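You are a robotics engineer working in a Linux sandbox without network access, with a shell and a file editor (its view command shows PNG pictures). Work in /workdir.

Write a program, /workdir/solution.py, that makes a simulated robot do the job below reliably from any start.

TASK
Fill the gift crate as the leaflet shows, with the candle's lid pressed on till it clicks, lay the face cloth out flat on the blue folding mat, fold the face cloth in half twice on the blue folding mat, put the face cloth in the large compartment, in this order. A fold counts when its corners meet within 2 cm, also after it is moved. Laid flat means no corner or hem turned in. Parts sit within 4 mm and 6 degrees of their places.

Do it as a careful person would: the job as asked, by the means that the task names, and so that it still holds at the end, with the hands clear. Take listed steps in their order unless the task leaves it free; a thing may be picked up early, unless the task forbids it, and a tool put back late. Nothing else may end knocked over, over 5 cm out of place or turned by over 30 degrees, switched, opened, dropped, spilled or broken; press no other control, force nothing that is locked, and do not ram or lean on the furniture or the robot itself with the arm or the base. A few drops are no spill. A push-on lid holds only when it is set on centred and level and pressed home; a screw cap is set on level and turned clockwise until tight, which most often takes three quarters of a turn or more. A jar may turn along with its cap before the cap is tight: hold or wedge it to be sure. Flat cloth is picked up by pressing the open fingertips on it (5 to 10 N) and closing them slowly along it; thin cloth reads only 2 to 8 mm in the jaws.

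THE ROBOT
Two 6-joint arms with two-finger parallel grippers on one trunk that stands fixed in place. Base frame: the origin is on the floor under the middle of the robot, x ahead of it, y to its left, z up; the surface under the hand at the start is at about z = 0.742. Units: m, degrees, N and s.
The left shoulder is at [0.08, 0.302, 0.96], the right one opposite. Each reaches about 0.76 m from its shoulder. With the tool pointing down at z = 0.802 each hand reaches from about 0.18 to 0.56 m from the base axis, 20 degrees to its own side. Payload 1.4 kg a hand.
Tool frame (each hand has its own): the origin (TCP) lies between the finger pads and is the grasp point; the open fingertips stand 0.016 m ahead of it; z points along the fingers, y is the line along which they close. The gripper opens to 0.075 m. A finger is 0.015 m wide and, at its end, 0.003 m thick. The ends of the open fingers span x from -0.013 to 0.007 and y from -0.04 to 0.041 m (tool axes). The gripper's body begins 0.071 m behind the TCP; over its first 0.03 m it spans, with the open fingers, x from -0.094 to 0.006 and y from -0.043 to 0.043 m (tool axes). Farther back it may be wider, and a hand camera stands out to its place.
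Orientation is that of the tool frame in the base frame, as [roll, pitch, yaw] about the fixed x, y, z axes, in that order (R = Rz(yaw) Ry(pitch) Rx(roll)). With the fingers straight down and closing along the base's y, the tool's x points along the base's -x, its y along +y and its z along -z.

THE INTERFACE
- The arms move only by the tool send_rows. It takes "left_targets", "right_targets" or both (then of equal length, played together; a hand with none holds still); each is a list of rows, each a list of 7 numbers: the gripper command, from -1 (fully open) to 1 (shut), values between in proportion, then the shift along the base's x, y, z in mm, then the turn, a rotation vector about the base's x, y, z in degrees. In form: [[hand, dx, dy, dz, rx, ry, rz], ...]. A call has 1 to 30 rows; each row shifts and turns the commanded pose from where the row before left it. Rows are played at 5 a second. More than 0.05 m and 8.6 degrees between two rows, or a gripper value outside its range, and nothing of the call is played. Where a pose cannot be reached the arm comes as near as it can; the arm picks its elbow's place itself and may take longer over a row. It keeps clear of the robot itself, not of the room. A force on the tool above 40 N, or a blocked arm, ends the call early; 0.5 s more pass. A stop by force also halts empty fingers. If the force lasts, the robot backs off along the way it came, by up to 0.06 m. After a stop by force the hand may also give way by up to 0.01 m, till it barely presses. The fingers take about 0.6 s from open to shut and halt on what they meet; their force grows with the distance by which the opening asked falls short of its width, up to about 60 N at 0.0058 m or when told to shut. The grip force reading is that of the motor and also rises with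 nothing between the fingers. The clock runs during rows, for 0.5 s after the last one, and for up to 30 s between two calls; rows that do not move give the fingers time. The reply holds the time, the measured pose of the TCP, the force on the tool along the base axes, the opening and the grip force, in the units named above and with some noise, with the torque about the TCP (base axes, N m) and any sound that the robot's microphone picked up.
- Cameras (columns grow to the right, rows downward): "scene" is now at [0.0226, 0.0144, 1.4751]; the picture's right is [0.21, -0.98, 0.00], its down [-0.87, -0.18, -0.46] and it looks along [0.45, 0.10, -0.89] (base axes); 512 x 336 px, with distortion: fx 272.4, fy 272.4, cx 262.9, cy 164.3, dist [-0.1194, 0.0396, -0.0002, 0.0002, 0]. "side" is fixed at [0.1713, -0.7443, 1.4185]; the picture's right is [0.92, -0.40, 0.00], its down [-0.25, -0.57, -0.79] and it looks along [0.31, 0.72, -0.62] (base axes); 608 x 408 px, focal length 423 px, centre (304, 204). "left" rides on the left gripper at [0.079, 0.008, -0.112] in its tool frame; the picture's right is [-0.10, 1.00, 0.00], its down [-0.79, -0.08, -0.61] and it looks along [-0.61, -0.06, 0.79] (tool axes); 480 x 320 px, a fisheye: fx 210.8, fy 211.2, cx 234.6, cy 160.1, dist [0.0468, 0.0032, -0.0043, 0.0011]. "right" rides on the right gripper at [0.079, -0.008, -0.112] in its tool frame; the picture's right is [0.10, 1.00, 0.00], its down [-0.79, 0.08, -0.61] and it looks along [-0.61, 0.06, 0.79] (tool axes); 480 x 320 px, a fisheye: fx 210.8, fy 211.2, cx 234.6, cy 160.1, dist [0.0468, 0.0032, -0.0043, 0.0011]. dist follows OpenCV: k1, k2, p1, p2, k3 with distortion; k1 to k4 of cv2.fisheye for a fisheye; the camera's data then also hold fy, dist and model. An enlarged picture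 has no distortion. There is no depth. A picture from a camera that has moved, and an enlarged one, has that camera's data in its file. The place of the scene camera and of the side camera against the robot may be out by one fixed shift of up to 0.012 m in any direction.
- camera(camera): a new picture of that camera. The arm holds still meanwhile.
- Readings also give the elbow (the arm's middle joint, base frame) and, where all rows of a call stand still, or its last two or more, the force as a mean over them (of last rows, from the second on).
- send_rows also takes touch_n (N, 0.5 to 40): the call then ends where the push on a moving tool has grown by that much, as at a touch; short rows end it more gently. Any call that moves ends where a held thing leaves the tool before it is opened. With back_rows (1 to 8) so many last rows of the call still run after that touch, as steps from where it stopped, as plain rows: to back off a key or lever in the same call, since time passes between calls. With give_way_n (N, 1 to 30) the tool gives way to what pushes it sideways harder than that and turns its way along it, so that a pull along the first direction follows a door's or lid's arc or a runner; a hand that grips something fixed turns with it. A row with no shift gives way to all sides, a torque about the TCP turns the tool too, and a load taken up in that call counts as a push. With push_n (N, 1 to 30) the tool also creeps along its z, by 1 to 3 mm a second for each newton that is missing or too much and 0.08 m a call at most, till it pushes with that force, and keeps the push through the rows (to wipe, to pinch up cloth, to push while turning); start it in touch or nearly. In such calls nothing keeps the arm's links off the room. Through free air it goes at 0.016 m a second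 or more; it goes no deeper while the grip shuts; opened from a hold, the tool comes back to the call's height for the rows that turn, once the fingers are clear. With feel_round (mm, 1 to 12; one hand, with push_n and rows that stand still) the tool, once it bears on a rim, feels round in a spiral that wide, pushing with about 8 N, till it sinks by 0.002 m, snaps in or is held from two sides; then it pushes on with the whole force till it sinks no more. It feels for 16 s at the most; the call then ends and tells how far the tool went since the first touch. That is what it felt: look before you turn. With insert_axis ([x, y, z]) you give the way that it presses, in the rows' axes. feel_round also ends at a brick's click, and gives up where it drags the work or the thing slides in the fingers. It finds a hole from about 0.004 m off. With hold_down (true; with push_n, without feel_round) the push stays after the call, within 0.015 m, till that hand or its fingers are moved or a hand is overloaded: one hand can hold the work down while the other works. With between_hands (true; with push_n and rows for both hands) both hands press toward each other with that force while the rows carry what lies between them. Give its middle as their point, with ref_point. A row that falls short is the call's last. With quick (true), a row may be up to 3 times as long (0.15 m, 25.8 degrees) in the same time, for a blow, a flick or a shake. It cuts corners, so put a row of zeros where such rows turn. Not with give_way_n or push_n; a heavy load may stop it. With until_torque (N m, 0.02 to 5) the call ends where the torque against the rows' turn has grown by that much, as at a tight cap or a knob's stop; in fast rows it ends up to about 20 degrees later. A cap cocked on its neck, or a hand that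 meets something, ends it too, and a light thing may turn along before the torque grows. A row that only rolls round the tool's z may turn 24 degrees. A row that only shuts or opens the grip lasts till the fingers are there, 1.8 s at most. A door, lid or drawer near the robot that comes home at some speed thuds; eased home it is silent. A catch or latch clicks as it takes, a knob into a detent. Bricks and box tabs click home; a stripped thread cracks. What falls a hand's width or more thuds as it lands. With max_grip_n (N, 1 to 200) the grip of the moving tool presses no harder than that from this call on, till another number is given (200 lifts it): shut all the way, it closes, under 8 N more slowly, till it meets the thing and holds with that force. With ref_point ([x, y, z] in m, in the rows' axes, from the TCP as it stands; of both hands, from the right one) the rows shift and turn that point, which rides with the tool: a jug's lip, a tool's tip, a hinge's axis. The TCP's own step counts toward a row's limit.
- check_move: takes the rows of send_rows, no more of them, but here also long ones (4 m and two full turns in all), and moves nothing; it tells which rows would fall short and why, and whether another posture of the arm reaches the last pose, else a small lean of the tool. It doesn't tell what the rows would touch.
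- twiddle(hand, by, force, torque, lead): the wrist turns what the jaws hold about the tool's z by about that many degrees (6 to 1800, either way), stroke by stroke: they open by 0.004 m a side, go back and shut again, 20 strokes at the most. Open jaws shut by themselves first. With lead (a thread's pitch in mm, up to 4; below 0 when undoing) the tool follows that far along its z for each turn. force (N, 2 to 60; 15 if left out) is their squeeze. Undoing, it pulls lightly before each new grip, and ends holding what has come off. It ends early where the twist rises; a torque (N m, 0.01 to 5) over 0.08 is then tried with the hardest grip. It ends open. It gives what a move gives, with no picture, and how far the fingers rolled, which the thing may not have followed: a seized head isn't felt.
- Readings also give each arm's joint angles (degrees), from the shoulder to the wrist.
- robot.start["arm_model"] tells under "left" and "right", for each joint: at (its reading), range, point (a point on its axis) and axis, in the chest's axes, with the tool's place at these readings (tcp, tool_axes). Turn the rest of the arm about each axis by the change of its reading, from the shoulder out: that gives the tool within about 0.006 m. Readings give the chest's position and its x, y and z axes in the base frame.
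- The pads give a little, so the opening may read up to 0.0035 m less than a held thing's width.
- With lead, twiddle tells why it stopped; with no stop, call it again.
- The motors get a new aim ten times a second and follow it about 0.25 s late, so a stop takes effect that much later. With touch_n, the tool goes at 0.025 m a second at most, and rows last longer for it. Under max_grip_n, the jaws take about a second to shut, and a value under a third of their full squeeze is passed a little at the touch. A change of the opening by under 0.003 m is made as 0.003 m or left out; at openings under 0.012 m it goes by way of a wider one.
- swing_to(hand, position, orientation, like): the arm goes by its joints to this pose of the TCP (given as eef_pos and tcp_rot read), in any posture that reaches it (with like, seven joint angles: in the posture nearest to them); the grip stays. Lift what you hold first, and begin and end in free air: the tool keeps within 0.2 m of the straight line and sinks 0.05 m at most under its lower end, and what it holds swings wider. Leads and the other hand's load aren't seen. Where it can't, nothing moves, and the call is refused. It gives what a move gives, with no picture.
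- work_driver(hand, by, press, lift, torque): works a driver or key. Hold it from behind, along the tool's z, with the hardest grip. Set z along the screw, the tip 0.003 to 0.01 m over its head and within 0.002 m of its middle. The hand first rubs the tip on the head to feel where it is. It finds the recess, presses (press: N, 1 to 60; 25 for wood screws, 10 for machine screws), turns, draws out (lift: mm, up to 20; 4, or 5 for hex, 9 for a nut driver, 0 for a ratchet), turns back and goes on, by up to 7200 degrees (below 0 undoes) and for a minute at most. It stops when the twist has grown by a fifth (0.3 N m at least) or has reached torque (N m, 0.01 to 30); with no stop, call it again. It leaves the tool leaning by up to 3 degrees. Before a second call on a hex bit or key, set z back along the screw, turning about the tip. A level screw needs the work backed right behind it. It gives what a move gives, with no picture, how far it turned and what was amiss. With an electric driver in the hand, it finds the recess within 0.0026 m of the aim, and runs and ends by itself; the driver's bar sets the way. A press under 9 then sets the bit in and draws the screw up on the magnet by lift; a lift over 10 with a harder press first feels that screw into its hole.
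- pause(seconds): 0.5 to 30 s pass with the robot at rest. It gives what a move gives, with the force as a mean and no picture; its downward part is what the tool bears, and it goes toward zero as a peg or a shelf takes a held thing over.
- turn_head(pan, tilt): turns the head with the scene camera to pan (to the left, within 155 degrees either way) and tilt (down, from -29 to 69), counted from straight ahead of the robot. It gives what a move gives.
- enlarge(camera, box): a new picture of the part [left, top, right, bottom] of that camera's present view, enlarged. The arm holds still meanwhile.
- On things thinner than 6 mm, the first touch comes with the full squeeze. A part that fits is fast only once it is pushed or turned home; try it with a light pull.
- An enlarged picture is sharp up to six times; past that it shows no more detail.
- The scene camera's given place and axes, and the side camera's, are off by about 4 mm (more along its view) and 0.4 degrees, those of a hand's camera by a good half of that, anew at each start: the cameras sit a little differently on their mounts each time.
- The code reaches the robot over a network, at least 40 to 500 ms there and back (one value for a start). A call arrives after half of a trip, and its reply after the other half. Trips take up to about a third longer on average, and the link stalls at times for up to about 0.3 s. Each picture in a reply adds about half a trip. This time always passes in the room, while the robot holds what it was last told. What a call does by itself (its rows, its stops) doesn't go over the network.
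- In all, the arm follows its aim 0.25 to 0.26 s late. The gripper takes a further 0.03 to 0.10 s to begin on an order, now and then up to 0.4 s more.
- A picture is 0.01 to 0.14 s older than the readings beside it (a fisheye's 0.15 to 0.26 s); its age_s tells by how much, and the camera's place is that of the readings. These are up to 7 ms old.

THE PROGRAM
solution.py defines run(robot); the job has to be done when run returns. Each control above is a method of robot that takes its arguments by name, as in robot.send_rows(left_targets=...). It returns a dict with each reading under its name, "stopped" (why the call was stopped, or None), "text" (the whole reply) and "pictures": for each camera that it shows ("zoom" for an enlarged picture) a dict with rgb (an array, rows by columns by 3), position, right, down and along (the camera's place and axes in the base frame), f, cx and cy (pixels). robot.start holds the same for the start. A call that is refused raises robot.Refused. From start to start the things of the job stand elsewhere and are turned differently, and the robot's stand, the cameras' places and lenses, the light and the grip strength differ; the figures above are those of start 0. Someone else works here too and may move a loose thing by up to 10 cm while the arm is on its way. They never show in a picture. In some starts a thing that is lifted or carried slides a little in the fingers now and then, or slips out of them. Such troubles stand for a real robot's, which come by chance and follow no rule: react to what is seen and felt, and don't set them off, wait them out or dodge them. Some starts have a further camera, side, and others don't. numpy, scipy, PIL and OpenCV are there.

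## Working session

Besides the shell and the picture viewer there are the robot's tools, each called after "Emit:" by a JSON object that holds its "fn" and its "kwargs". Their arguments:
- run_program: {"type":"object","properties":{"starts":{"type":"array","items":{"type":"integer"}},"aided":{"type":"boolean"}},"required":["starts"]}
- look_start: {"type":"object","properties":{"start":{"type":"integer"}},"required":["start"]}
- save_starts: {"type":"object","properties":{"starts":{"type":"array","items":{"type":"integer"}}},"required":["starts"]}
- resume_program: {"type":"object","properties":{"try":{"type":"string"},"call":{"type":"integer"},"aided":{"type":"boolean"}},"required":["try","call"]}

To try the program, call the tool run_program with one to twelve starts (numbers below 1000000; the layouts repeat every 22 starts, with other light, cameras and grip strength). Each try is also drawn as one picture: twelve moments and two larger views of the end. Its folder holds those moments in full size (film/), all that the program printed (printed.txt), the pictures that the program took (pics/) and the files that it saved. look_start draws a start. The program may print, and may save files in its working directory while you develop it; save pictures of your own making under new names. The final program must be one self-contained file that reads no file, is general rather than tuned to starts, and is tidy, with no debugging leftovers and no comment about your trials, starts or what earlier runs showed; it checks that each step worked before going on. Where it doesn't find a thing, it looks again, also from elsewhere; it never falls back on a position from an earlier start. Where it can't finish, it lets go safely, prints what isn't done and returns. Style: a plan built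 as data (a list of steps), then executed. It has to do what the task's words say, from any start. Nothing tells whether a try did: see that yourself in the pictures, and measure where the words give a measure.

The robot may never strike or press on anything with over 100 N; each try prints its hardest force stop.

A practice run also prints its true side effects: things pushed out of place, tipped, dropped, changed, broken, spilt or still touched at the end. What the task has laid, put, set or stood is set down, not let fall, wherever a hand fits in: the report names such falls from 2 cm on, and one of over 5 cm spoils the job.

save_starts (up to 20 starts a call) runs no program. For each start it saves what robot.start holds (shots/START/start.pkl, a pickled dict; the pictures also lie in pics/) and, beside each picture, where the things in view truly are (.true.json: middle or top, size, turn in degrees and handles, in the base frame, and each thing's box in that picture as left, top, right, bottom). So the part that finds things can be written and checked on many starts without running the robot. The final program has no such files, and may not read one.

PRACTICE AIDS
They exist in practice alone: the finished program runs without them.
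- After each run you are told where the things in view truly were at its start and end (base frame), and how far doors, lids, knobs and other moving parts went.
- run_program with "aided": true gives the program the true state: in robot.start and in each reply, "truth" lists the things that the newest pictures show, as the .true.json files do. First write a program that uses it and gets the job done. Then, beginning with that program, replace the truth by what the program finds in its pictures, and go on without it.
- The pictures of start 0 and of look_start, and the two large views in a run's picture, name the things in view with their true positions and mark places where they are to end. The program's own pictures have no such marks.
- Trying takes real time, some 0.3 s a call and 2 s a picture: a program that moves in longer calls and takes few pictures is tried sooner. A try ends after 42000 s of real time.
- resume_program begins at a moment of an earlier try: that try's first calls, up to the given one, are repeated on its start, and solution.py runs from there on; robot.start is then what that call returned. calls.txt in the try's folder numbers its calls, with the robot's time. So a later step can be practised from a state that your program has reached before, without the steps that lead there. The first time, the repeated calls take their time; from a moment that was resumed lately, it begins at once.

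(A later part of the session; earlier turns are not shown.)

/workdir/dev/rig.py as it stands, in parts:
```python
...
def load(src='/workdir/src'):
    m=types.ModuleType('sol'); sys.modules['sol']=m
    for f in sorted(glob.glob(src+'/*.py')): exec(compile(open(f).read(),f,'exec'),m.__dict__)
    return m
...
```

```bash
cd /workdir; cat src/d_rig.py; cat src/e_plan.py
```

```text
# ---------------------------------------------------------------- the robot

FULL_OPENING = 0.075

# how far friction keeps each motor behind its command, and how far the play in its gears keeps the link behind that
FRICTION_LAG = np.radians([0.07, 0.3, 0.22, 0.62, 0.45, 0.55])
GEAR_PLAY = np.radians([0.14, 0.11, 0.06, 0.05, 0.10, 0.09])


def read_pose(reply, hand):
    roll, pitch, yaw = reply[hand + "_tcp_rot"]
    return Pose(reply[hand + "_eef_pos"], about(UP, yaw) @ about(EY, pitch) @ about(EX, roll))


class Arm:
    """One arm: its readings, its standing command, its load, and the map from readings to true poses.

    The map has zero errors of the joints, sag of the pitch joints under the hand's weight,
    a shift of the arm's base, and the seat of the hand camera.
    """

    PRIOR = np.r_[np.radians([0.7, 0.7, 0.7, 4, 1.5, 4]), 0.01, 0.01, 0.04,
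                  [0.015] * 3, [0.004] * 3, np.radians([0.3] * 3)]
    USUAL = np.r_[np.zeros(8), 0.055, np.zeros(9)]

    def __init__(self, hand, start):
        self.hand = hand
        self.chain = Chain(start["arm_model"][hand], np.array(start["chest position"]))
        self.update(start)
        self.sense = np.zeros(6, int)
        self.friction = FRICTION_LAG.copy()
        self.restart(self.reading, adrift=False)
        self.width = FULL_OPENING
        self.load = self.held = None
        self.lens = View(start["pictures"][hand])
        self.nominal_mount = self.reading.inv() @ self.lens.reported
        self.errors = self.USUAL.copy()
        self.sightings = []

    def update(self, reply):
        self.reading = read_pose(reply, self.hand)
        self.opening = reply[self.hand + "_opening"]
        self.force = np.array(reply.get(self.hand + "_mean force", reply[self.hand + "_wrist_force"]))

    def restart(self, command, adrift):
        """Takes the robot's standing command to be this pose; adrift, that is only roughly so."""
        self.command, self.adrift = command, adrift
        self.wanted = self.chain.inverse(command)[0] - self.sense * GEAR_PLAY

    def _bend(self, q, errors):
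        pose, points, axes = self.chain.frames(q)
        levers = np.cross(axes[1:4], pose((-0.04, 0, -0.13)) - points[1:4]) @ -UP
        return errors[:6] + np.r_[0, errors[6:9] * (levers - (0.35, 0.25, 0.07)), 0, 0]

    def _true(self, q, errors):
        return self.chain.forward(q + self._bend(q, errors)).shifted(errors[9:12])

    def pose_at(self, q):
        """The true pose of the tool at these joint angles."""
        return self._true(q, self.errors)

    def joints_for(self, pose):
        """Joint angles that bring the tool truly to the pose, or near it, and the margin left in degrees."""
        q, margin = self.chain.inverse(pose.shifted(-self.errors[9:12]), self.errors[:6])
        return self.chain.clip(q + self.errors[:6] - self._bend(q, self.errors)), margin

    def margin(self, poses):
        return self.chain.inverse(poses.shifted(-self.errors[9:12]), self.errors[:6])[1]

    def swing(self, a, b):
        """The most that a joint turns between two true poses, in degrees."""
        return np.degrees(np.abs(self.joints_for(a)[0] - self.joints_for(b)[0]).max())

    @property
    def joints(self):
        return self.chain.inverse(self.reading)[0] - self.sense * GEAR_PLAY

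    @property
    def lag(self):
        return self.chain.inverse(self.command)[0] - self.chain.inverse(self.reading)[0]

    @property
    def pose(self):
        return self.pose_at(self.joints)

    @property
    def aim(self):
        return self.pose_at(self.wanted)

    @property
    def camera(self):
        return self.pose @ self.nominal_mount.nudged(self.errors[12:])

    def learn(self, camera):
        """Refits the map with the camera's true pose at the present readings."""
        self.sightings.append((self.joints, camera))
        noise = np.repeat([0.0004, np.radians(0.09)], 3)

        def misfit(errors):
            back = self.nominal_mount.nudged(errors[12:]).inv()
            return np.concatenate([self._true(q, errors).twist_to(seen @ back) / noise for q, seen in self.sightings])

        self.errors = solve(misfit, self.PRIOR, self.errors, spread=6.0, rounds=3, usual=self.USUAL)

    def commands_for(self, poses):
        """Commands that take the tool through the true poses: each joint's leads it by its friction and play."""
        commands, reached = [], self.joints
        for pose in poses:
            self.wanted = self.joints_for(pose)[0]
            step = self.wanted - reached
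            moving = (step * self.sense > 0) | (np.abs(step) > 0.2 * (FRICTION_LAG + GEAR_PLAY))
            self.sense = np.where(moving, np.sign(step), self.sense).astype(int)
            reached = np.where(moving, self.wanted, reached)
            commands.append(self.chain.forward(self.chain.clip(self.wanted + self.sense * (self.friction + GEAR_PLAY))))
        return commands


class Rig:
    """Moves the arms to true poses and takes pictures with known camera poses."""

    def __init__(self, robot):
        self.robot = robot
        self.arms = {hand: Arm(hand, robot.start) for hand in HANDS}
        self.head = View(robot.start["pictures"]["scene"])
        self.head_seat = Pose()
        self.reply = robot.start
        self.snapped = False
        self.gains = dict.fromkeys(("scene",) + HANDS, 1.0)

    def call(self, control, **arguments):
        try:
            reply = getattr(self.robot, control)(**arguments)
        except self.robot.Refused as refusal:
            raise Failed(f"the robot refused {control}: {refusal}") from None
        if "left_eef_pos" in reply:
            self.reply = reply
            self.snapped |= "snap" in reply["text"] or "click" in reply["text"]
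            for arm in self.arms.values():
                arm.update(reply)
        return reply

    def turn_head(self, pan, tilt):
        self.call("turn_head", pan=float(pan), tilt=float(tilt))
        self.head = self.look("scene")
        return self.head

    def balance(self, camera, view, table_points):
        gains = view.white_balance(table_points)
        view.tint(gains)
        self.gains[camera] = self.gains[camera] * gains

    def place_camera(self, camera, view):
        view.pose = view.reported @ self.head_seat if camera == "scene" else self.arms[camera].camera
        return view

    def look(self, camera, at=None, margin=0.0):
        """A picture of the camera's whole view, or an enlarged one of the points `at` with a margin."""
        arm = self.arms.get(camera)
        if at is None:
            picture = self.call("camera", camera=camera)["pictures"][camera]
        else:
            lens, at = self.place_camera(camera, arm.lens if arm else self.head), np.atleast_2d(at)
            pixels, pad = lens.project(at), (margin * lens.focal[0] / norm(at - lens.pose.p))[:, None]
            low = np.clip((pixels - pad).min(0), 0, lens.size - 30)
            high = np.clip((pixels + pad).max(0), low + 30, lens.size)
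            picture = self.call("enlarge", camera=camera, box=[int(x) for x in (*low, *high)])["pictures"]["zoom"]
        view = View(picture, self.gains[camera])
        if arm:
            arm.reading = view.reported @ arm.nominal_mount.inv()
        return self.place_camera(camera, view)

    def play(self, commands, rest=0, widths=None, **options):
        """Sends each hand through a list of motor poses, its jaws going evenly to `widths`, then rests some rows.

        Returns why it stopped early, if it did.
        """
        rows = {}
        for hand, poses in commands.items():
            arm = self.arms[hand]
            ramp = np.linspace(arm.width, (widths or {}).get(hand, arm.width), len(poses) + 1)[1:]
            arm.width = (widths or {}).get(hand, arm.width)
            grips = np.clip(1 - 2 * np.r_[ramp, [arm.width] * rest] / FULL_OPENING, -1, 1)
            steps = [np.r_[(b.p - a.p) * 1000, np.degrees(rotvec(b.R @ a.R.T))]
                     for a, b in zip([arm.command] + poses, poses)] + [np.zeros(6)] * rest
            rows[hand + "_targets"] = np.c_[grips, steps]
        pieces = 1 + np.max([(norm(r[:, 1:4]) / 49, norm(r[:, 4:]) / 8.5) for r in rows.values()], (0, 1)).astype(int)
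        rows = {key: np.repeat(np.c_[r[:, 0], r[:, 1:] / pieces[:, None]], pieces, 0).tolist() for key, r in rows.items()}
        for first in range(0, pieces.sum(), 30):
            reply = self.call("send_rows", **{key: r[first:first + 30] for key, r in rows.items()}, **options)
            stopped = reply["stopped"] or ("out of reach" if "out of reach" in reply["text"] else None)
            if stopped or "push_n" in options:
                for hand in commands:
                    self.arms[hand].restart(self.arms[hand].reading, adrift=True)
                return stopped
        for hand, poses in commands.items():
            if poses:
                self.arms[hand].command = poses[-1]
        return None

    def move(self, paths, speed=0.23, ease=0, rows=1, **options):
        """Moves the hands together through their lists of true poses; returns why it stopped early, if it did.

        The end is drawn out over `ease` more rows, since joints that stop at speed swing past their aim and stick.
        """
        paths = {hand: [self.arms[hand].aim] + (path if isinstance(path, list) else [path])
                 for hand, path in paths.items()}
        poses = {hand: path[:1] for hand, path in paths.items()}
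        for leg in range(1, max(len(path) for path in paths.values())):
            ends = {hand: (path[min(leg - 1, len(path) - 1)], path[min(leg, len(path) - 1)])
                    for hand, path in paths.items()}
            count = int(np.ceil(max(max(norm(b.p - a.p) / (0.2 * speed), a.angle_to(b) / min(8, 50 * speed),
                                        self.arms[hand].swing(a, b) / (80 * speed), rows) for hand, (a, b) in ends.items())))
            for hand, (a, b) in ends.items():
                poses[hand] += [a.toward(b, i / count) for i in range(1, count + 1)]
        for way in poses.values() if ease else ():
            end = way[-1]
            for i in range(max(1, len(way) - 3), len(way)):
                way[i] = way[i - 1].toward(way[i], 0.7)
            way += [end.toward(way[-1], (i / ease) ** 2.5) for i in reversed(range(ease))]
        return self.play({hand: self.arms[hand].commands_for(way[1:]) for hand, way in poses.items()}, **options)

    def come_to_rest(self, arm):
        """In free air, waits for the joints to catch up. Where they stop tells of their friction and of the command's drift."""
        if (np.abs(arm.lag) > FRICTION_LAG + 0.025).any():
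            self.call("pause", seconds=0.7)
        surplus = np.clip(arm.lag - arm.sense * arm.friction, -0.02, 0.02)
        arm.friction += 0.12 * arm.sense * np.clip(surplus, -0.003, 0.003)
        q = arm.chain.inverse(arm.command)[0]
        arm.command = arm.chain.forward(q - 0.3 * surplus) @ arm.chain.forward(q).inv() @ arm.command

    def guide(self, arm, path, speed=0.1, **options):
        """Moves one hand, which must not be stopped on its way."""
        stopped = self.move({arm.hand: path}, speed, **options)
        if stopped:
            raise Failed(f"the {arm.hand} hand was stopped: {stopped}")

    def take_bearings(self, arm):
        """In free air, fixes a standing command that a stop or a push has left unknown."""
        if arm.adrift:
            hand, before = arm.hand, self.reply
            self.call("swing_to", hand=hand, position=before[hand + "_eef_pos"], orientation=before[hand + "_tcp_rot"],
                      like=before[hand + "_joint angles"])
            arm.restart(read_pose(before, hand), adrift=False)

    def grip(self, widths, rows=1, **options):
        return self.play({hand: [] for hand in widths}, rows, widths, **options)


# ---------------------------------------------------------------- planning

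TIP = np.array([0.003, 0.0, 0.0145])
TRUNK_X, TRUNK_Z = 0.168, 0.9

# sections of a finger in the tool's axes, in millimetres: z, front x, back x, thickness
FINGER = ((14.5, 6, -3, 2.5), (9, 7, -8.5, 4), (4, 7, -13, 5), (-3, 7, -20, 6), (-11, 7, -27, 8),
          (-20, 9, -36, 11), (-30, 11, -46, 17), (-40, 14, -60, 24), (-55, 18, -88, 31))


def hand_balls(hand):
    """Balls that cover the shut hand: their centres, their radii, and how they move as the jaws open."""
    balls = [(x, side * thick / 2, z, thick / 2, side / 2) for z, front, back, thick in FINGER
             for x in np.linspace(back + thick / 2.5, front - thick / 2.5, 5) for side in (-1, 1)]
    balls += [(-44 + 40 * np.cos(angle), 38 * np.sin(angle), -81, 10, 0) for angle in np.arange(14) * np.pi / 7]
    balls += [(-44, 0, z, 34, 0) for z in (-105, -145, -185)] + [(x, 0, -126, 9, 0) for x in (10, 35, 60)]
    balls += [(84, y - 8 * SIDE[hand], -124, 15, 0) for y in (-7, 7)]
    balls = np.array(balls, float)
    centres = balls[:, :3] / 1000
    return centres, balls[:, 3] / 1000 + 0.025 * np.maximum(norm(centres) - 0.03, 0), balls[:, 4:] * EY


HAND_BALLS = {hand: hand_balls(hand) for hand in HANDS}


def gaps_to(things, points, radii):
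    """How far each ball is from the nearest of the things, up to 0.03."""
    radii = np.broadcast_to(radii, points.shape[:-1])
    gaps = np.full(radii.shape, 0.03)
    for thing in things:
        near = (np.abs(thing.pose.local(points) - thing.middle) - thing.half).max(-1) < radii + 0.03
        gaps[near] = np.minimum(gaps[near], thing.distance(points[near]) - radii[near])
    return gaps


def hand_clearance(arm, poses, widths, things):
    """For each tool pose, the least gap of the fingers to the things, and of the rest of the hand also to table and trunk."""
    centres, radii, opens = HAND_BALLS[arm.hand]
    points = poses(centres + np.reshape(widths, (-1, 1, 1)) * opens)
    gaps, ends = gaps_to(things, points, radii), centres[:, 2] > -0.025
    x, z = points[..., 0] - arm.errors[9], points[..., 2]
    room = np.minimum(z - MAT_Z, np.maximum(x - TRUNK_X, z - TRUNK_Z)) - radii
    return gaps[:, ends].min(1), np.minimum(gaps, room)[:, ~ends].min(1)


def awkwardness(arm, poses, widths, things, rise):
    """A cost for each tool pose: infinite where the arm can't hold it and rise from it, or the hand has no room."""
    margin = np.minimum(arm.margin(poses), arm.margin(poses.raised(rise)))
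    costs, fine = np.full(len(margin), np.inf), margin > 0.3
    if fine.any():
        poses = poses[fine]
        fingers, body = hand_clearance(arm, poses, np.broadcast_to(widths, fine.shape)[fine], things)
        twist = np.abs(arm.chain.inverse(poses)[0] - arm.chain.limits.mean(1))[:, 4:].sum(1)
        costs[fine] = np.where((fingers > -0.001) & (body > -0.002), 0, np.inf) + 0.25 * twist ** 2 + (
            np.exp(-margin[fine, None] / (4, 16)).sum(1) * 2 + 4 * np.exp(-fingers / 0.002) + 6 * np.exp(-body / 0.006))
    return costs


def fingertips_at(point, heading, tilt, roll=0.0):
    """The tool's pose with the fingertips at the point, set forward so that the pads bear right above it."""
    axes = attitude(heading, tilt, roll)
    return Pose(point + 0.00019 * np.clip(tilt - 21, -34, 34) * direction(heading) - axes @ TIP, axes)


@dataclass
class Hold:
    """The tool's pose and tilt in a part's frame, the width between the jaws, and how much wider they may open."""
    tool: Pose
    tilt: float
    width: float
    spare: float
    cost: float


def hold_at(point, heading, tilt, width, spare, cost):
    """A hold from lengths in millimetres."""
    return Hold(fingertips_at(np.array(point) / 1000, heading, tilt), tilt, width / 1000, spare / 1000,
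                cost + ((tilt - 15) / 40) ** 2)


# where round parts may be taken: height of the fingertips, width there, and a cost for a poor grip
GRIPS = {"shower gel": ((70.5, 18.6, 0.6), (46, 28, 0), (36, 28, 0.3)),
         "lotion": ((70.5, 18.6, 0.6), (46, 28, 0), (36, 28, 0.3)),
         "lip balm": ((58, 18, 0.6), (50, 18, 0), (36, 18, 0.3)),
         "bath salts": ((53, 34, 0.8), (47, 34, 0), (34, 34, 0.3)),
         "candle": ((38, 35.2, 3), (28, 38, 0.6), (24, 38, 0)),
         "lid": ((6.5, 39.2, 1.5), (4, 39.2, 0))}

# where shut fingertips take hold of a part to slide it over the table, how far it may be slid, and how far they bear down
HOOKS = {"crate": ([(-0.106, 0, 0.030), (-0.106, 0.075, 0.030)], 0.042, 0.0),
         "insert": ([(x / 1000, 0, 0.020) for x, radius in HOLES.values() if radius > 12], 0.12, 0.0),
         "lid": ([(x / 1000, 0, 0.013) for x in (8, 0, -8, -14)], 0.06, 0.012)}


def holds_of(part):
    """The ways to hold the part, and the turns that leave it looking the same."""
    tilts = range(-10, 71, 5)
    if part.round:
        tilts = range(-175, 181, 5) if part.pose.lean > 45 else tilts
        holds = [hold_at((0, 0, z), 0, tilt, width, 16, cost) for z, width, cost in GRIPS[part.name] for tilt in tilts]
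        return holds, range(0, 360, 10)
    if part.name == "divider":
        return [hold_at((x, 0, 34), 0, tilt, 6, 22, ((x + 35) / 15) ** 2)
                for x in range(-50, 41, 15) for tilt in range(-40, 51, 10)], (0, 180)
    webs, tilts = ((-56.4, 12, 1.5), (-8, 32, 0), (46.4, 11, 1)), np.r_[0:30:5, 30:56:2.5]
    return ([hold_at((x, 0, 16), heading, tilt, width, 14, cost)
             for x, width, cost in webs for heading in (-90, 90) for tilt in tilts[tilts <= 45]]
            + [hold_at((x, 0, 12), heading, tilt, 52, 18, (x / 70) ** 2)
               for x in range(-75, 76, 25) for heading in (0, 180) for tilt in tilts]), (0,)


@dataclass
class Carry:
    """One carry of a part: the arm, its hold, the tool's pose in the part's frame, and where the part goes."""
    arm: Arm
    hold: Hold
    grip: Pose
    place: Pose
    final: bool


class Planner:
    """Rates the ways to take and place one part among the other things. After failed tries it favours other holds."""

    def __init__(self, part, arms, things, failures=0):
        self.part, self.arms, self.things = part, arms, things
        holds, turns = holds_of(part)
        centres, radii, _ = HAND_BALLS["right"]
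        self.holds = [hold for hold in holds if (part.distance(part.pose(hold.tool(centres))) > radii)[centres[:, 2] < -0.07].all()]
        self.grips = (stack([level((0, 0, 0), turn) for turn in turns] * len(self.holds))
                      @ stack([hold.tool for hold in self.holds for _ in turns]))
        self.tilts = np.array([hold.tilt for hold in self.holds])
        self.widths, self.spares, self.costs = np.repeat(
            [(hold.width, hold.spare, hold.cost / 2) for hold in self.holds], len(turns), 0).T
        self.costs += np.clip(failures - 1, 0, 3) * (np.random.default_rng(failures).random(len(self.costs)) < 0.93)

    def rate(self, hand, pose, entries=None):
        """For each hold, the least cost and the grip that has it, with the part at the pose.

        A pose in a seat comes with the two poses from which the part enters it, with one or the other end first.
        """
        even = np.abs((pose @ self.grips).R[:, 2, 1]) < 0.12
        arm, grips, widths, costs = self.arms[hand], self.grips[even], self.widths[even], np.where(even, self.costs, np.inf)
        if entries is None:
            costs[even] += awkwardness(arm, pose @ grips, widths + self.spares[even], self.things, 0.02)
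        else:
            tools = entries[np.int_(grips.R[:, 0, 0] <= 0)] @ grips
            costs[even] += (awkwardness(arm, pose @ grips, widths + 0.004, self.things, 0)
                            + awkwardness(arm, tools, widths, self.things, 0.012) + np.clip(14 - arm.margin(tools), 0, 9) / 2)
        costs = costs.reshape(len(self.holds), -1)
        return costs.min(1), self.grips[np.arange(len(costs)) * costs.shape[1] + costs.argmin(1)]

    def cost_to_take(self, pose):
        return min(self.rate(hand, pose)[0].min() for hand in HANDS)

    def carry(self, goal, entries, tilts, stages):
        """The first carry on the cheapest way to the goal, or None.

        The part may be retaken at the stages; its last hold should be tilted within the given span.
        """
        poses = [self.part.pose] + stages
        rated = [{hand: self.rate(hand, pose) for hand in HANDS} for pose in poses]
        seat = self.rate("right", goal, entries)
        seat[0][:] += 2 * np.abs(self.tilts - np.clip(self.tilts, *tilts))
        best = [(np.inf, None)] * len(poses)
        for i in list(range(len(poses))) * 2 + [0]:
            ends = [(hand, poses[j], rated[j][hand], best[j][0] + 2)
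                    for j in range(1, len(poses)) for hand in HANDS if j != i]
            for hand, pose, (costs, grips), onward in [("right", goal, seat, 0.0)] + ends:
                totals = rated[i][hand][0] + costs + onward
                k = totals.argmin()
                if totals[k] < best[i][0]:
                    grip = rated[i][hand][1][k]
                    place = pose @ grips[k] @ grip.inv()
                    best[i] = totals[k], Carry(self.arms[hand], self.holds[k], grip, place, pose is goal)
        return best[0][1]


def trail(part, hook, shift):
    """The poses that the part slides through when its hook is drawn by the shift. Wedged in a hole, it turns little."""
    pose, inertia = part.pose, (part.half[0] ** 2 + part.half[1] ** 2) * (1.5 if part.holes else 0.25)
    for _ in range(12):
        lever = at_height(pose(hook) - pose.p, 0) * (not part.round)
        turn = np.cross(lever, shift / 12) / (inertia + lever @ lever)
        pose = Pose(pose.p + shift / 12 + lever - rotation(turn) @ lever, rotation(turn) @ pose.R)
        yield pose


def plan_slide(part, arms, things, cost_at, gain):
    """The arm, first tool pose, shift and end of a slide that lowers cost_at by at least the gain, or None."""
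    hooks, farthest, down = HOOKS.get(part.name, ([], 0, 0))
    arm = min(arms.values(), key=lambda arm: norm(part.pose.p - arm.chain.base))
    room = min(0.006, gaps_to(things, part.pose(part.hull), 0).min() - 0.001)
    best, least = None, cost_at(part.pose) - gain
    for hook in hooks if least > 2 else []:
        out = bearing(part.pose(hook) - arm.chain.base)
        tools = stack([fingertips_at(part.pose(hook), out, tilt, roll)
                       for tilt in np.arange(0, 76, 2.5) for roll in (-110, -90, -65, -45, 0, 45, 65, 90, 110)])
        first = awkwardness(arm, tools, 0, things, 0.03)
        tools, first = tools[first < np.inf], first[first < np.inf]
        ways = [way for way in map(direction, range(90, 271, 18))
                if part.name != "crate" or way @ unit(at_height(part.pose(hook) - part.pose.p, 0)) > 0.92]
        for way in ways if len(first) else []:
            for step, pose in enumerate(trail(part, hook, farthest * way), 1):
                if gaps_to(things, pose(part.hull), 0).min() < room:
                    break
                if step % 3 == 0:
                    shift = way * farthest * step / 12
                    costs = first + sum(awkwardness(arm, tools.shifted(shift * s - down / 2 * UP), 0, things, 0) for s in (0.5, 1))
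                    total = costs.min() / 6 + step / 12 + cost_at(pose)
                    if total < least:
                        best, least = (arm, tools[costs.argmin()], shift, pose), total
        if best and part.round:
            break
    return best


def plan_drag(part, arms, things, spot):
    """The arm, the width of its jaws, the tool's pose and the shift that take the part by its middle nearer to the spot, or None."""
    middle, hull = part.pose(part.middle), part.pose(part.hull)
    room = min(0.006, gaps_to(things, hull, 0).min() - 0.001)
    shifts = [length * direction(angle) for length in (0.04, 0.08, 0.12) for angle in range(0, 360, 30)]
    shifts = [shift for shift in shifts if norm(middle + shift - spot) < norm(middle - spot)
              and gaps_to(things, hull + np.linspace(0 * shift, shift, 9)[:, None], 0).min() > room]
    best, least = None, np.inf
    for arm, width in product(arms.values(), np.linspace(2 * part.half[0] + 0.012, FULL_OPENING, 3)):
        axes = np.array([attitude(bearing(middle - arm.chain.base) + turn, tilt, roll)
                         for turn in (-30, 0, 30) for tilt in range(0, 66, 5) for roll in range(-120, 121, 15)])
        tips = middle + 0.004 * axes[:, :, 2]
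        tools = Pose(tips - axes @ TIP, axes)[tips[:, 2] - np.abs(axes[:, 2, 1]) * width / 2 > MAT_Z]
        skew = np.abs(tools.R[:, :, 1] @ part.pose.R[:, 2])
        first = awkwardness(arm, tools, width, things + [part], 0.03) + 8 * skew * np.sqrt(1 - skew ** 2 + 1e-9)
        tools, first = tools[np.argsort(first)[:12]], np.sort(first)[:12]
        for shift in shifts if (first < np.inf).any() else []:
            costs = first + 30 * norm(middle + shift - spot)
            costs += sum(awkwardness(arm, tools.shifted(shift * s), width, things, 0.03) for s in (0.5, 1)) / 4
            if costs.min() < least:
                best, least = (arm, width, tools[costs.argmin()], shift), costs.min()
    return best


@dataclass
class Station:
    """A point of a stroke with cloth.

    It gives the place of the fingertips (the lower one's height), the bearing from the inner to the outer finger,
    how far the tips lean that way, by how many degrees these two may give, the width of the jaws,
    and the hand's best tilt about the line between the fingers, with its leeway.
    """
    point: np.ndarray
    facing: float
    lean: float = 0.0
    give: tuple = (30, 30)
    width: float = 0.004
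    tilt: tuple = (20, 35)


def plan_stroke(arm, stations, things):
    """The cost and the tool's poses of the way that keeps closest to the stations; the cost is infinite if there is none."""
    def turns(axis, angles):
        return np.array([about(axis, angle) for angle in angles])

    def follow(heading):
        total, poses, before = 0.0, [], None
        for station in stations:
            spans = [np.linspace(-give, give, 7 if give else 1) for give in station.give] + [np.arange(-20, 60, 7.5)]
            axes = (turns(UP, station.facing + spans[0])[:, None, None] @ turns(-EY, station.lean + spans[1])[:, None]
                    @ np.array([attitude(heading, tilt) for tilt in spans[2]])).reshape(-1, 3, 3)
            choices = np.stack(np.meshgrid(*spans, indexing="ij"), -1).reshape(-1, 3)
            tools = Pose(station.point - axes @ TIP + np.abs(axes[:, 2, 1:2]) * station.width / 2 * UP, axes)
            costs = awkwardness(arm, tools, station.width, things, -0.006)
            costs += norm((choices - (0, 0, station.tilt[0])) / (25, 25, station.tilt[1])) ** 2
            costs += 0 if before is None else norm((choices - before) / 25) ** 2
            best = costs.argmin()
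            total, before = total + costs[best], choices[best]
            poses.append(tools[best])
            if total == np.inf:
                break
        return total / len(stations), poses

    return min(map(follow, (-90, 90)), key=lambda way: way[0])


def plan_way(arm, target, things):
    """Tool poses, a row apart, of the lowest way to the target that keeps the hand and its load clear."""
    def between(a, b, stride):
        q_a, q_b = arm.joints_for(a)[0], arm.joints_for(b)[0]
        middle = arm.pose_at((q_a + q_b) / 2)
        length = max(max(norm(end.p - middle.p), end.angle_to(middle) / 175) for end in (a, b))
        return [arm.pose_at(q) for q in np.linspace(q_a, q_b, int(2 * length / stride + 1.95))]

    start, width = arm.aim, max(arm.opening, 0.06 * (arm.load is None))
    for lift in np.arange(0, 0.2, 0.015):
        a, b = (end.at_height(max(end.p[2], min(start.p[2], target.p[2]) + lift)) for end in (start, target))
        poses = stack(between(a, b, 0.015))
        gap = np.min(hand_clearance(arm, poses, width, things))
        if arm.load:
            points = poses(arm.held(arm.load.hull))
            gap = min(gap, gaps_to(things, points, 0.004).min(), points[..., 2].min() - MAT_Z)
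        if gap > 0.014 and poses.p[:, 2].min() > MAT_Z + 0.025:
            break
    return [pose for ends in ((start, a), (a, b), (b, target)) for pose in between(*ends, 0.04)[1:]]
```

```bash
cd /workdir; cat dev/job.py; cat dev/inbox.py; python3 dev/inbox.py 031; python3 - <<'E'
import json,glob
f=sorted(glob.glob('shots/0/**/*scene*.true.json',recursive=True))[0]
t=json.load(open(f))
for k in (t if isinstance(t,list) else t.get('things',t)):
    s=json.dumps(k) if not isinstance(k,str) else k+json.dumps(t[k])
    if 'cloth' in s or 'crate' in s: print(s[:1500])
E
```

```text
from instr import *
S=load(); globals().update({k:v for k,v in S.__dict__.items() if not k.startswith('__')})
START=int(os.getcwd().split('start')[-1]) if 'start' in os.getcwd() else 0
class Quit(BaseException): pass
def save_state(rec,b,extra=None):
    r=b.rig.robot; b.rig.robot=None
    pickle.dump((b,extra,rec.truth,rec.n),open('state_%d.pkl'%rec.n,'wb')); b.rig.robot=r; rec.log('CHECKPOINT',rec.n)
def begin(rec,seconds=1e9,troubles=99):
    ctx={}; w=instrument(S,rec,ctx); t0=rec.clock; n=[0]
    def pr(*a):
        rec.log('PRINT',*a); n[0]+=1
        if n[0]>troubles: raise Quit
    S.print=pr
    def guard(*a,**k):
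        if rec.clock-t0>seconds: raise Quit
    w(S.Rig,'call',pre=guard)
    if rec.start['clock']>1:
        b,extra=restore(rec); del b.robot; b.rig.robot=rec
    else: b=S.Bench(rec)
    ctx['bench']=b; rec.wrap=w; return b
def trial(fn):
    def f(rec):
        try: fn(rec)
        except Quit: rec.log('QUIT')
    return guarded(f)
ORDER=('divider','insert','lip balm','lotion','shower gel','candle','bath salts','lid')
"""final cloth outline relative to the compartment"""
from looks import *
for L in cached(sys.argv[1:]):
    if L['step']!='ST': continue
    C=calls('/workdir/runs/'+L['d'].replace('_','_start')); cr=[t for c in C if c for t in c[2].get('truth',[]) if t['name']=='gift crate'][-1]; mt=[t for c in C if c for t in c[2].get('truth',[]) if t['name']=='blue folding mat'][-1]
    v=view(L); mat=Pose(*L['mat']); o=Outline(v,MAT_Z+.012); p=1000*(mat.local(o.points)+mt['top']-cr['centre']-COMPARTMENT)[:,:2]
    print(L['d'],'x',p[:,0].min().round(),p[:,0].max().round(),'y',p[:,1].min().round(),p[:,1].max().round(),'corners',(L['c'][:,:2].mean(0)+1000*(np.array(mt['top'])-cr['centre']-COMPARTMENT)[:2]).round(),L['c'][:,2])
031_374 x -86.0 88.0 y -93.0 78.0 corners [-47.  72.] [13  7 27 18]
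031_375 x -74.0 92.0 y -74.0 83.0 corners [-51.  79.] [ 7 25 16  9]
031_381 x -79.0 84.0 y -83.0 75.0 corners [-58.  70.] [ 7 28 16 10]
031_382 x -78.0 88.0 y -74.0 83.0 corners [-55.  79.] [ 7 27 19 11]
031_384 x -81.0 89.0 y -86.0 77.0 corners [-52.  70.] [ 7 29 15  7]
031_386 x -67.0 86.0 y -82.0 68.0 corners [-64.  58.] [ 7 20 16 13]
031_387 x -77.0 86.0 y -78.0 82.0 corners [-61.  75.] [ 7 22 13  7]
031_389 x -83.0 86.0 y -96.0 78.0 corners [-48.  74.] [ 7 28 18 11]
031_390 x -75.0 86.0 y -76.0 79.0 corners [-56.  75.] [ 7 28 15 10]
031_391 x -85.0 86.0 y -94.0 81.0 corners [-49.  76.] [11 19 29  9]
031_392 x -83.0 86.0 y -90.0 79.0 corners [-51.  74.] [ 7 28 16 10]
031_395 x -80.0 88.0 y -84.0 83.0 corners [-43.  77.] [ 7 26 15  7]
{"name": "crate divider", "centre": [0.47, -0.42, 0.771], "size": [0.19, 0.006, 0.052], "yaw": -6.0, "tilt": 0, "foot_top_z": [0.745, 0.797]}
{"name": "face cloth", "centre": [0.268, 0.43, 0.761], "corners": [[0.25, 0.533, 0.755], [0.213, 0.299, 0.743], [0.3, 0.314, 0.766], [0.375, 0.462, 0.745]], "top_z": 0.798, "own_corners": [[0.309, 0.496, 0.746], [0.219, 0.451, 0.743], [0.213, 0.299, 0.743], [0.375, 0.462, 0.745]], "lies_open": 0.34, "box": [111, 150, 185, 208]}
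{"name": "gift crate", "centre": [0.38, -0.23, 0.763], "size": [0.204, 0.274, 0.046], "yaw": -90.0, "tilt": 0, "foot_top_z": [0.74, 0.786], "box": [330, 137, 410, 241]}
```

```bash
cd /workdir; for d in runs/031_*; do echo $d $(grep "CLOTH look" $d/log.txt 2>/dev/null | tail -3 | sed 's/.*CLOTH look//' | tr '\n' '|'); done; ls runs/031_start384 | head -30; cat dev/instr.py | head -80
```

```text
runs/031_start374 [[-68, 144, 10], [-64, 151, 3], [-69, -126, 3], [-73, -116, 9]] top 23 open 0.51| [[-68, 144, 10], [-64, 147, 3], [-62, 140, 24], [-67, 147, 17]] top 45 open 0.27| [[-81, -215, 13], [-83, -228, 7], [-81, -228, 27], [-78, -220, 18]] top 41 open 0.27|
runs/031_start375 [[-148, 147, 3], [-138, -128, 3], [-139, -121, 9], [-148, 148, 9]] top 14 open 0.51| [[-149, 141, 3], [-148, 133, 24], [-149, 140, 16], [-149, 142, 9]] top 29 open 0.27| [[-80, -219, 7], [-92, -221, 25], [-85, -214, 16], [-84, -211, 9]] top 34 open 0.26|
runs/031_start381 [[-141, 152, 3], [-140, -125, 3], [-150, -118, 10], [-148, 151, 10]] top 18 open 0.52| [[-142, 144, 3], [-147, 134, 22], [-149, 147, 15], [-148, 143, 9]] top 31 open 0.27| [[-94, -227, 7], [-96, -231, 28], [-91, -218, 16], [-89, -219, 10]] top 33 open 0.27|
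runs/031_start382 [[-162, 154, 3], [-125, -120, 3], [-129, -114, 9], [-162, 154, 9]] top 14 open 0.51| [[-162, 147, 3], [-160, 136, 23], [-161, 148, 15], [-163, 147, 9]] top 30 open 0.27| [[-97, -217, 7], [-91, -228, 27], [-78, -215, 19], [-90, -214, 11]] top 33 open 0.27|
runs/031_start384 [[-147, 157, 3], [-141, -120, 3], [-143, -111, 9], [-144, 159, 8]] top 14 open 0.53| [[-147, 146, 3], [-151, 137, 25], [-146, 152, 17], [-144, 148, 8]] top 29 open 0.28| [[-86, -229, 7], [-96, -228, 29], [-83, -217, 15], [-80, -223, 7]] top 37 open 0.27|
runs/031_start386 [[-158, 146, 3], [-110, -126, 3], [-114, -116, 9], [-151, 148, 12]] top 14 open 0.52| [[-159, 138, 3], [-168, 148, 21], [-161, 158, 10], [-152, 141, 9]] top 37 open 0.28| [[-97, -242, 7], [-105, -240, 20], [-96, -227, 16], [-94, -236, 13]] top 37 open 0.27|
runs/031_start387 [[-161, 149, 3], [-150, -128, 4], [-143, -112, 12], [-155, 156, 7]] top 19 open 0.52| [[-162, 143, 3], [-163, 143, 23], [-157, 152, 13], [-156, 151, 6]] top 33 open 0.27| [[-123, -260, 7], [-124, -257, 22], [-113, -247, 13], [-114, -248, 7]] top 35 open 0.27|
runs/031_start389 [[-136, 153, 3], [-139, -123, 3], [-141, -116, 10], [-137, 153, 9]] top 15 open 0.51| [[-137, 150, 3], [-138, 142, 25], [-137, 151, 17], [-137, 150, 9]] top 29 open 0.25| [[-85, -222, 7], [-87, -228, 28], [-79, -221, 18], [-79, -218, 11]] top 37 open 0.26|
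runs/031_start390 [[-139, 146, 3], [-128, -131, 3], [-136, -123, 8], [-141, 146, 9]] top 18 open 0.52| [[-139, 142, 3], [-137, 133, 22], [-145, 143, 17], [-141, 143, 9]] top 33 open 0.27| [[-91, -219, 7], [-91, -229, 28], [-91, -216, 15], [-86, -216, 10]] top 34 open 0.27|
runs/031_start391 [[-132, 126, 10], [-122, -142, 12], [-119, -150, 6], [-130, 126, 4]] top 20 open 0.52| [[-132, 123, 8], [-131, 123, 14], [-128, 114, 23], [-130, 123, 3]] top 34 open 0.26| [[-82, -216, 11], [-79, -217, 19], [-82, -228, 29], [-86, -222, 9]] top 42 open 0.26|
runs/031_start392 [[-139, 165, 3], [-131, -110, 3], [-147, -102, 3], [-150, 165, 6]] top 17 open 0.51| [[-139, 160, 3], [-134, 152, 22], [-144, 163, 16], [-149, 160, 8]] top 34 open 0.27| [[-86, -226, 7], [-85, -230, 28], [-84, -217, 16], [-84, -217, 10]] top 34 open 0.26|
runs/031_start395 [[-150, 144, 3], [-130, -129, 3], [-145, -122, 7], [-163, 144, 4]] top 19 open 0.51| [[-149, 141, 3], [-151, 134, 23], [-162, 142, 15], [-162, 140, 4]] top 33 open 0.27| [[-71, -218, 7], [-77, -220, 26], [-77, -211, 15], [-83, -210, 7]] top 33 open 0.27|
calls.pkl
calls.txt
film
film.png
lags.txt
log.txt
outlines.pkl
pics
printed.txt
solution.py
state_124.pkl
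state_151.pkl
state_178.pkl
state_207.pkl
state_23.pkl
state_236.pkl
state_271.pkl
state_290.pkl
state_308.pkl
state_322.pkl
state_59.pkl
state_97.pkl
tracks.pkl
"""dev logging by monkeypatching"""
from rig import *
NAMES={'crate':'gift crate','divider':'crate divider','insert':'cork insert','shower gel':'shower gel bottle','lotion':'lotion bottle','lip balm':'lip balm stick','bath salts':'bath salts jar','candle':'travel candle','lid':'candle lid'}
def instrument(S,rec,ctx):
    log=rec.log; S.print=lambda *a:log('PRINT',*a); tf=open('tracks.pkl','wb')
    mm=lambda v:(np.asarray(v)*1000).round(1)
    def verr(part,pose):
        t=rec.truth.get(NAMES[part.name]); b=ctx.get('bench')
        if t is None or b is None: return ''
        off=np.array(rec.truth['blue folding mat']['top']); p=b.mat.local(pose(part.middle))+off
        y='' if part.round else ' yaw %.1f'%S.wrap(pose.yaw-b.mat.yaw-t['yaw']-90*(part.name=='crate'),180)
        return 'err %s%s lean %.1f/%s'%(mm(p-t['centre']),y,pose.lean,t['tilt'])
    tr=S.track
    def track(view,part,guess,unc,others=()):
        s=tr(view,part,guess,unc,others)
        if not ctx.get('quiet'):
            log('   track',part.name,'q %.2f'%s.quality,'moved',mm(s.pose(part.middle)-guess(part.middle)),'%.1f°'%guess.angle_to(s.pose),verr(part,s.pose))
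            pickle.dump(dict(n=getattr(view,'n',None),cam=getattr(view,'cam',None),gains=getattr(view,'g',1),view=(view.pose.p,view.pose.R),part=part.name,guess=(guess.p,guess.R),unc=unc,pose=(s.pose.p,s.pose.R),q=s.quality,others={o.name:(o.pose.p,o.pose.R) for o in others if o.pose is not None}),tf); tf.flush()
        return s
    S.track=track
    sp=S.spot
    def spot(view,part,others,upright):
        ctx['quiet']=1; s=sp(view,part,others,upright); ctx['quiet']=0
        if s and s.quality>.4: log('   spot',part.name,'q %.2f'%s.quality,verr(part,s.pose))
        return s
    S.spot=spot
    def safe(hook,*a,**k):
        try: hook and hook(*a,**k)
        except Exception as e: log('HOOKERR',repr(e))
    def wrapm(cls,name,pre=None,post=None):
        f=getattr(cls,name)
        def g(self,*a,**k):
            safe(pre,self,*a,**k)
            r=f(self,*a,**k)
            safe(post,r,self,*a,**k)
            return r
        setattr(cls,name,g)
    def tag(v,self,camera,*a,**k): v.n=rec.n; v.cam=camera; v.g=self.gains[camera]
    wrapm(S.Rig,'look',post=tag)
    def st(r,self,arm,pose,*a,**k):
        pose=pose[-1] if isinstance(pose,list) else pose
        log('   guide',arm.hand[0],'z %.4f off'%pose.p[2],mm(arm.pose.p-pose.p),np.degrees(S.rotvec(arm.pose.R@pose.R.T)).round(1),'F',arm.force.round(),'o',arm.opening)
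    wrapm(S.Rig,'guide',post=st)
    wrapm(S.Rig,'grip',post=lambda r,self,w,*a,**k:log('   grip',{h:(round(float(x),4),self.arms[h].opening,self.reply.get(h+'_grasp_force')) for h,x in w.items()}))
    def lag(r,self,t,*a,**k):
        for h in t: a=self.arms[h]; log('   travel',h[0],t[h].p.round(3),'m %.1f'%a.margin(t[h]),'lag',np.degrees(a.chain.inverse(a.command)[0]-a.chain.inverse(a.reading)[0]).round(2),'o',a.opening)
    wrapm(S.Bench,'travel',post=lag)
    def att(T): return 'hd %.0f tilt %.0f'%(S.bearing(np.cross(T.R[:,1],S.UP)),np.degrees(np.arctan2(-T.R[2,0],-T.R[2,2])))
    wrapm(S.Packer,'pick',pre=lambda self,part,c:log(' PICK',part.name,c.arm.hand,att(part.pose@c.grip),'->',att(c.place@c.grip),'tip',mm(c.hold.tool(S.TIP)),'w',c.hold.width,'final',c.final))
    for n in('seat','set_down','free_hands','let_go','press'): wrapm(S.Packer,n,pre=lambda *a,n=n,**k:log(' '+n.upper()))
    def rel(r,self,arm,place,lee,host=None):
        if host: o=self.goal(arm.load).inv()@arm.load.pose; log('   rel',mm(self.goal(arm.load).R@o.p),'lean %.1f'%o.lean,'' if arm.load.round else 'yaw %.1f'%S.wrap(o.yaw,180))
    wrapm(S.Packer,'sight',post=rel)
    wrapm(S.Rig,'come_to_rest',pre=lambda self,a:print(a.hand[0],*a.sense,*np.degrees(a.lag).round(3),*np.degrees(a.sense*a.friction).round(3),*mm(a.pose.p-a.aim.p),file=open('lags.txt','a')))
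    wrapm(S.Bench,'find',pre=lambda self,p,*a:log(' FIND',p.name))
    wrapm(S.Packer,'pack',pre=lambda self,n:log('PACK',n),post=lambda r,self,n:log('HOME',n,mm((self.goal(self.parts[n]).inv()@self.parts[n].pose).p),{k:v for k,v in rec.truth.get(NAMES[n],{}).items() if k not in('name','size','box')}))
    ps=S.plan_slide
    def plan_slide(part,*a):
        r=ps(part,*a)
        if r: log(' SLIDE',part.name,r[0].hand,mm(part.pose.local(r[1](S.TIP))),r[1].R[:,2].round(2),mm(r[2]),'to',r[3].p.round(3),round(r[3].yaw))
        return r
    S.plan_slide=plan_slide
    return wrapm
```

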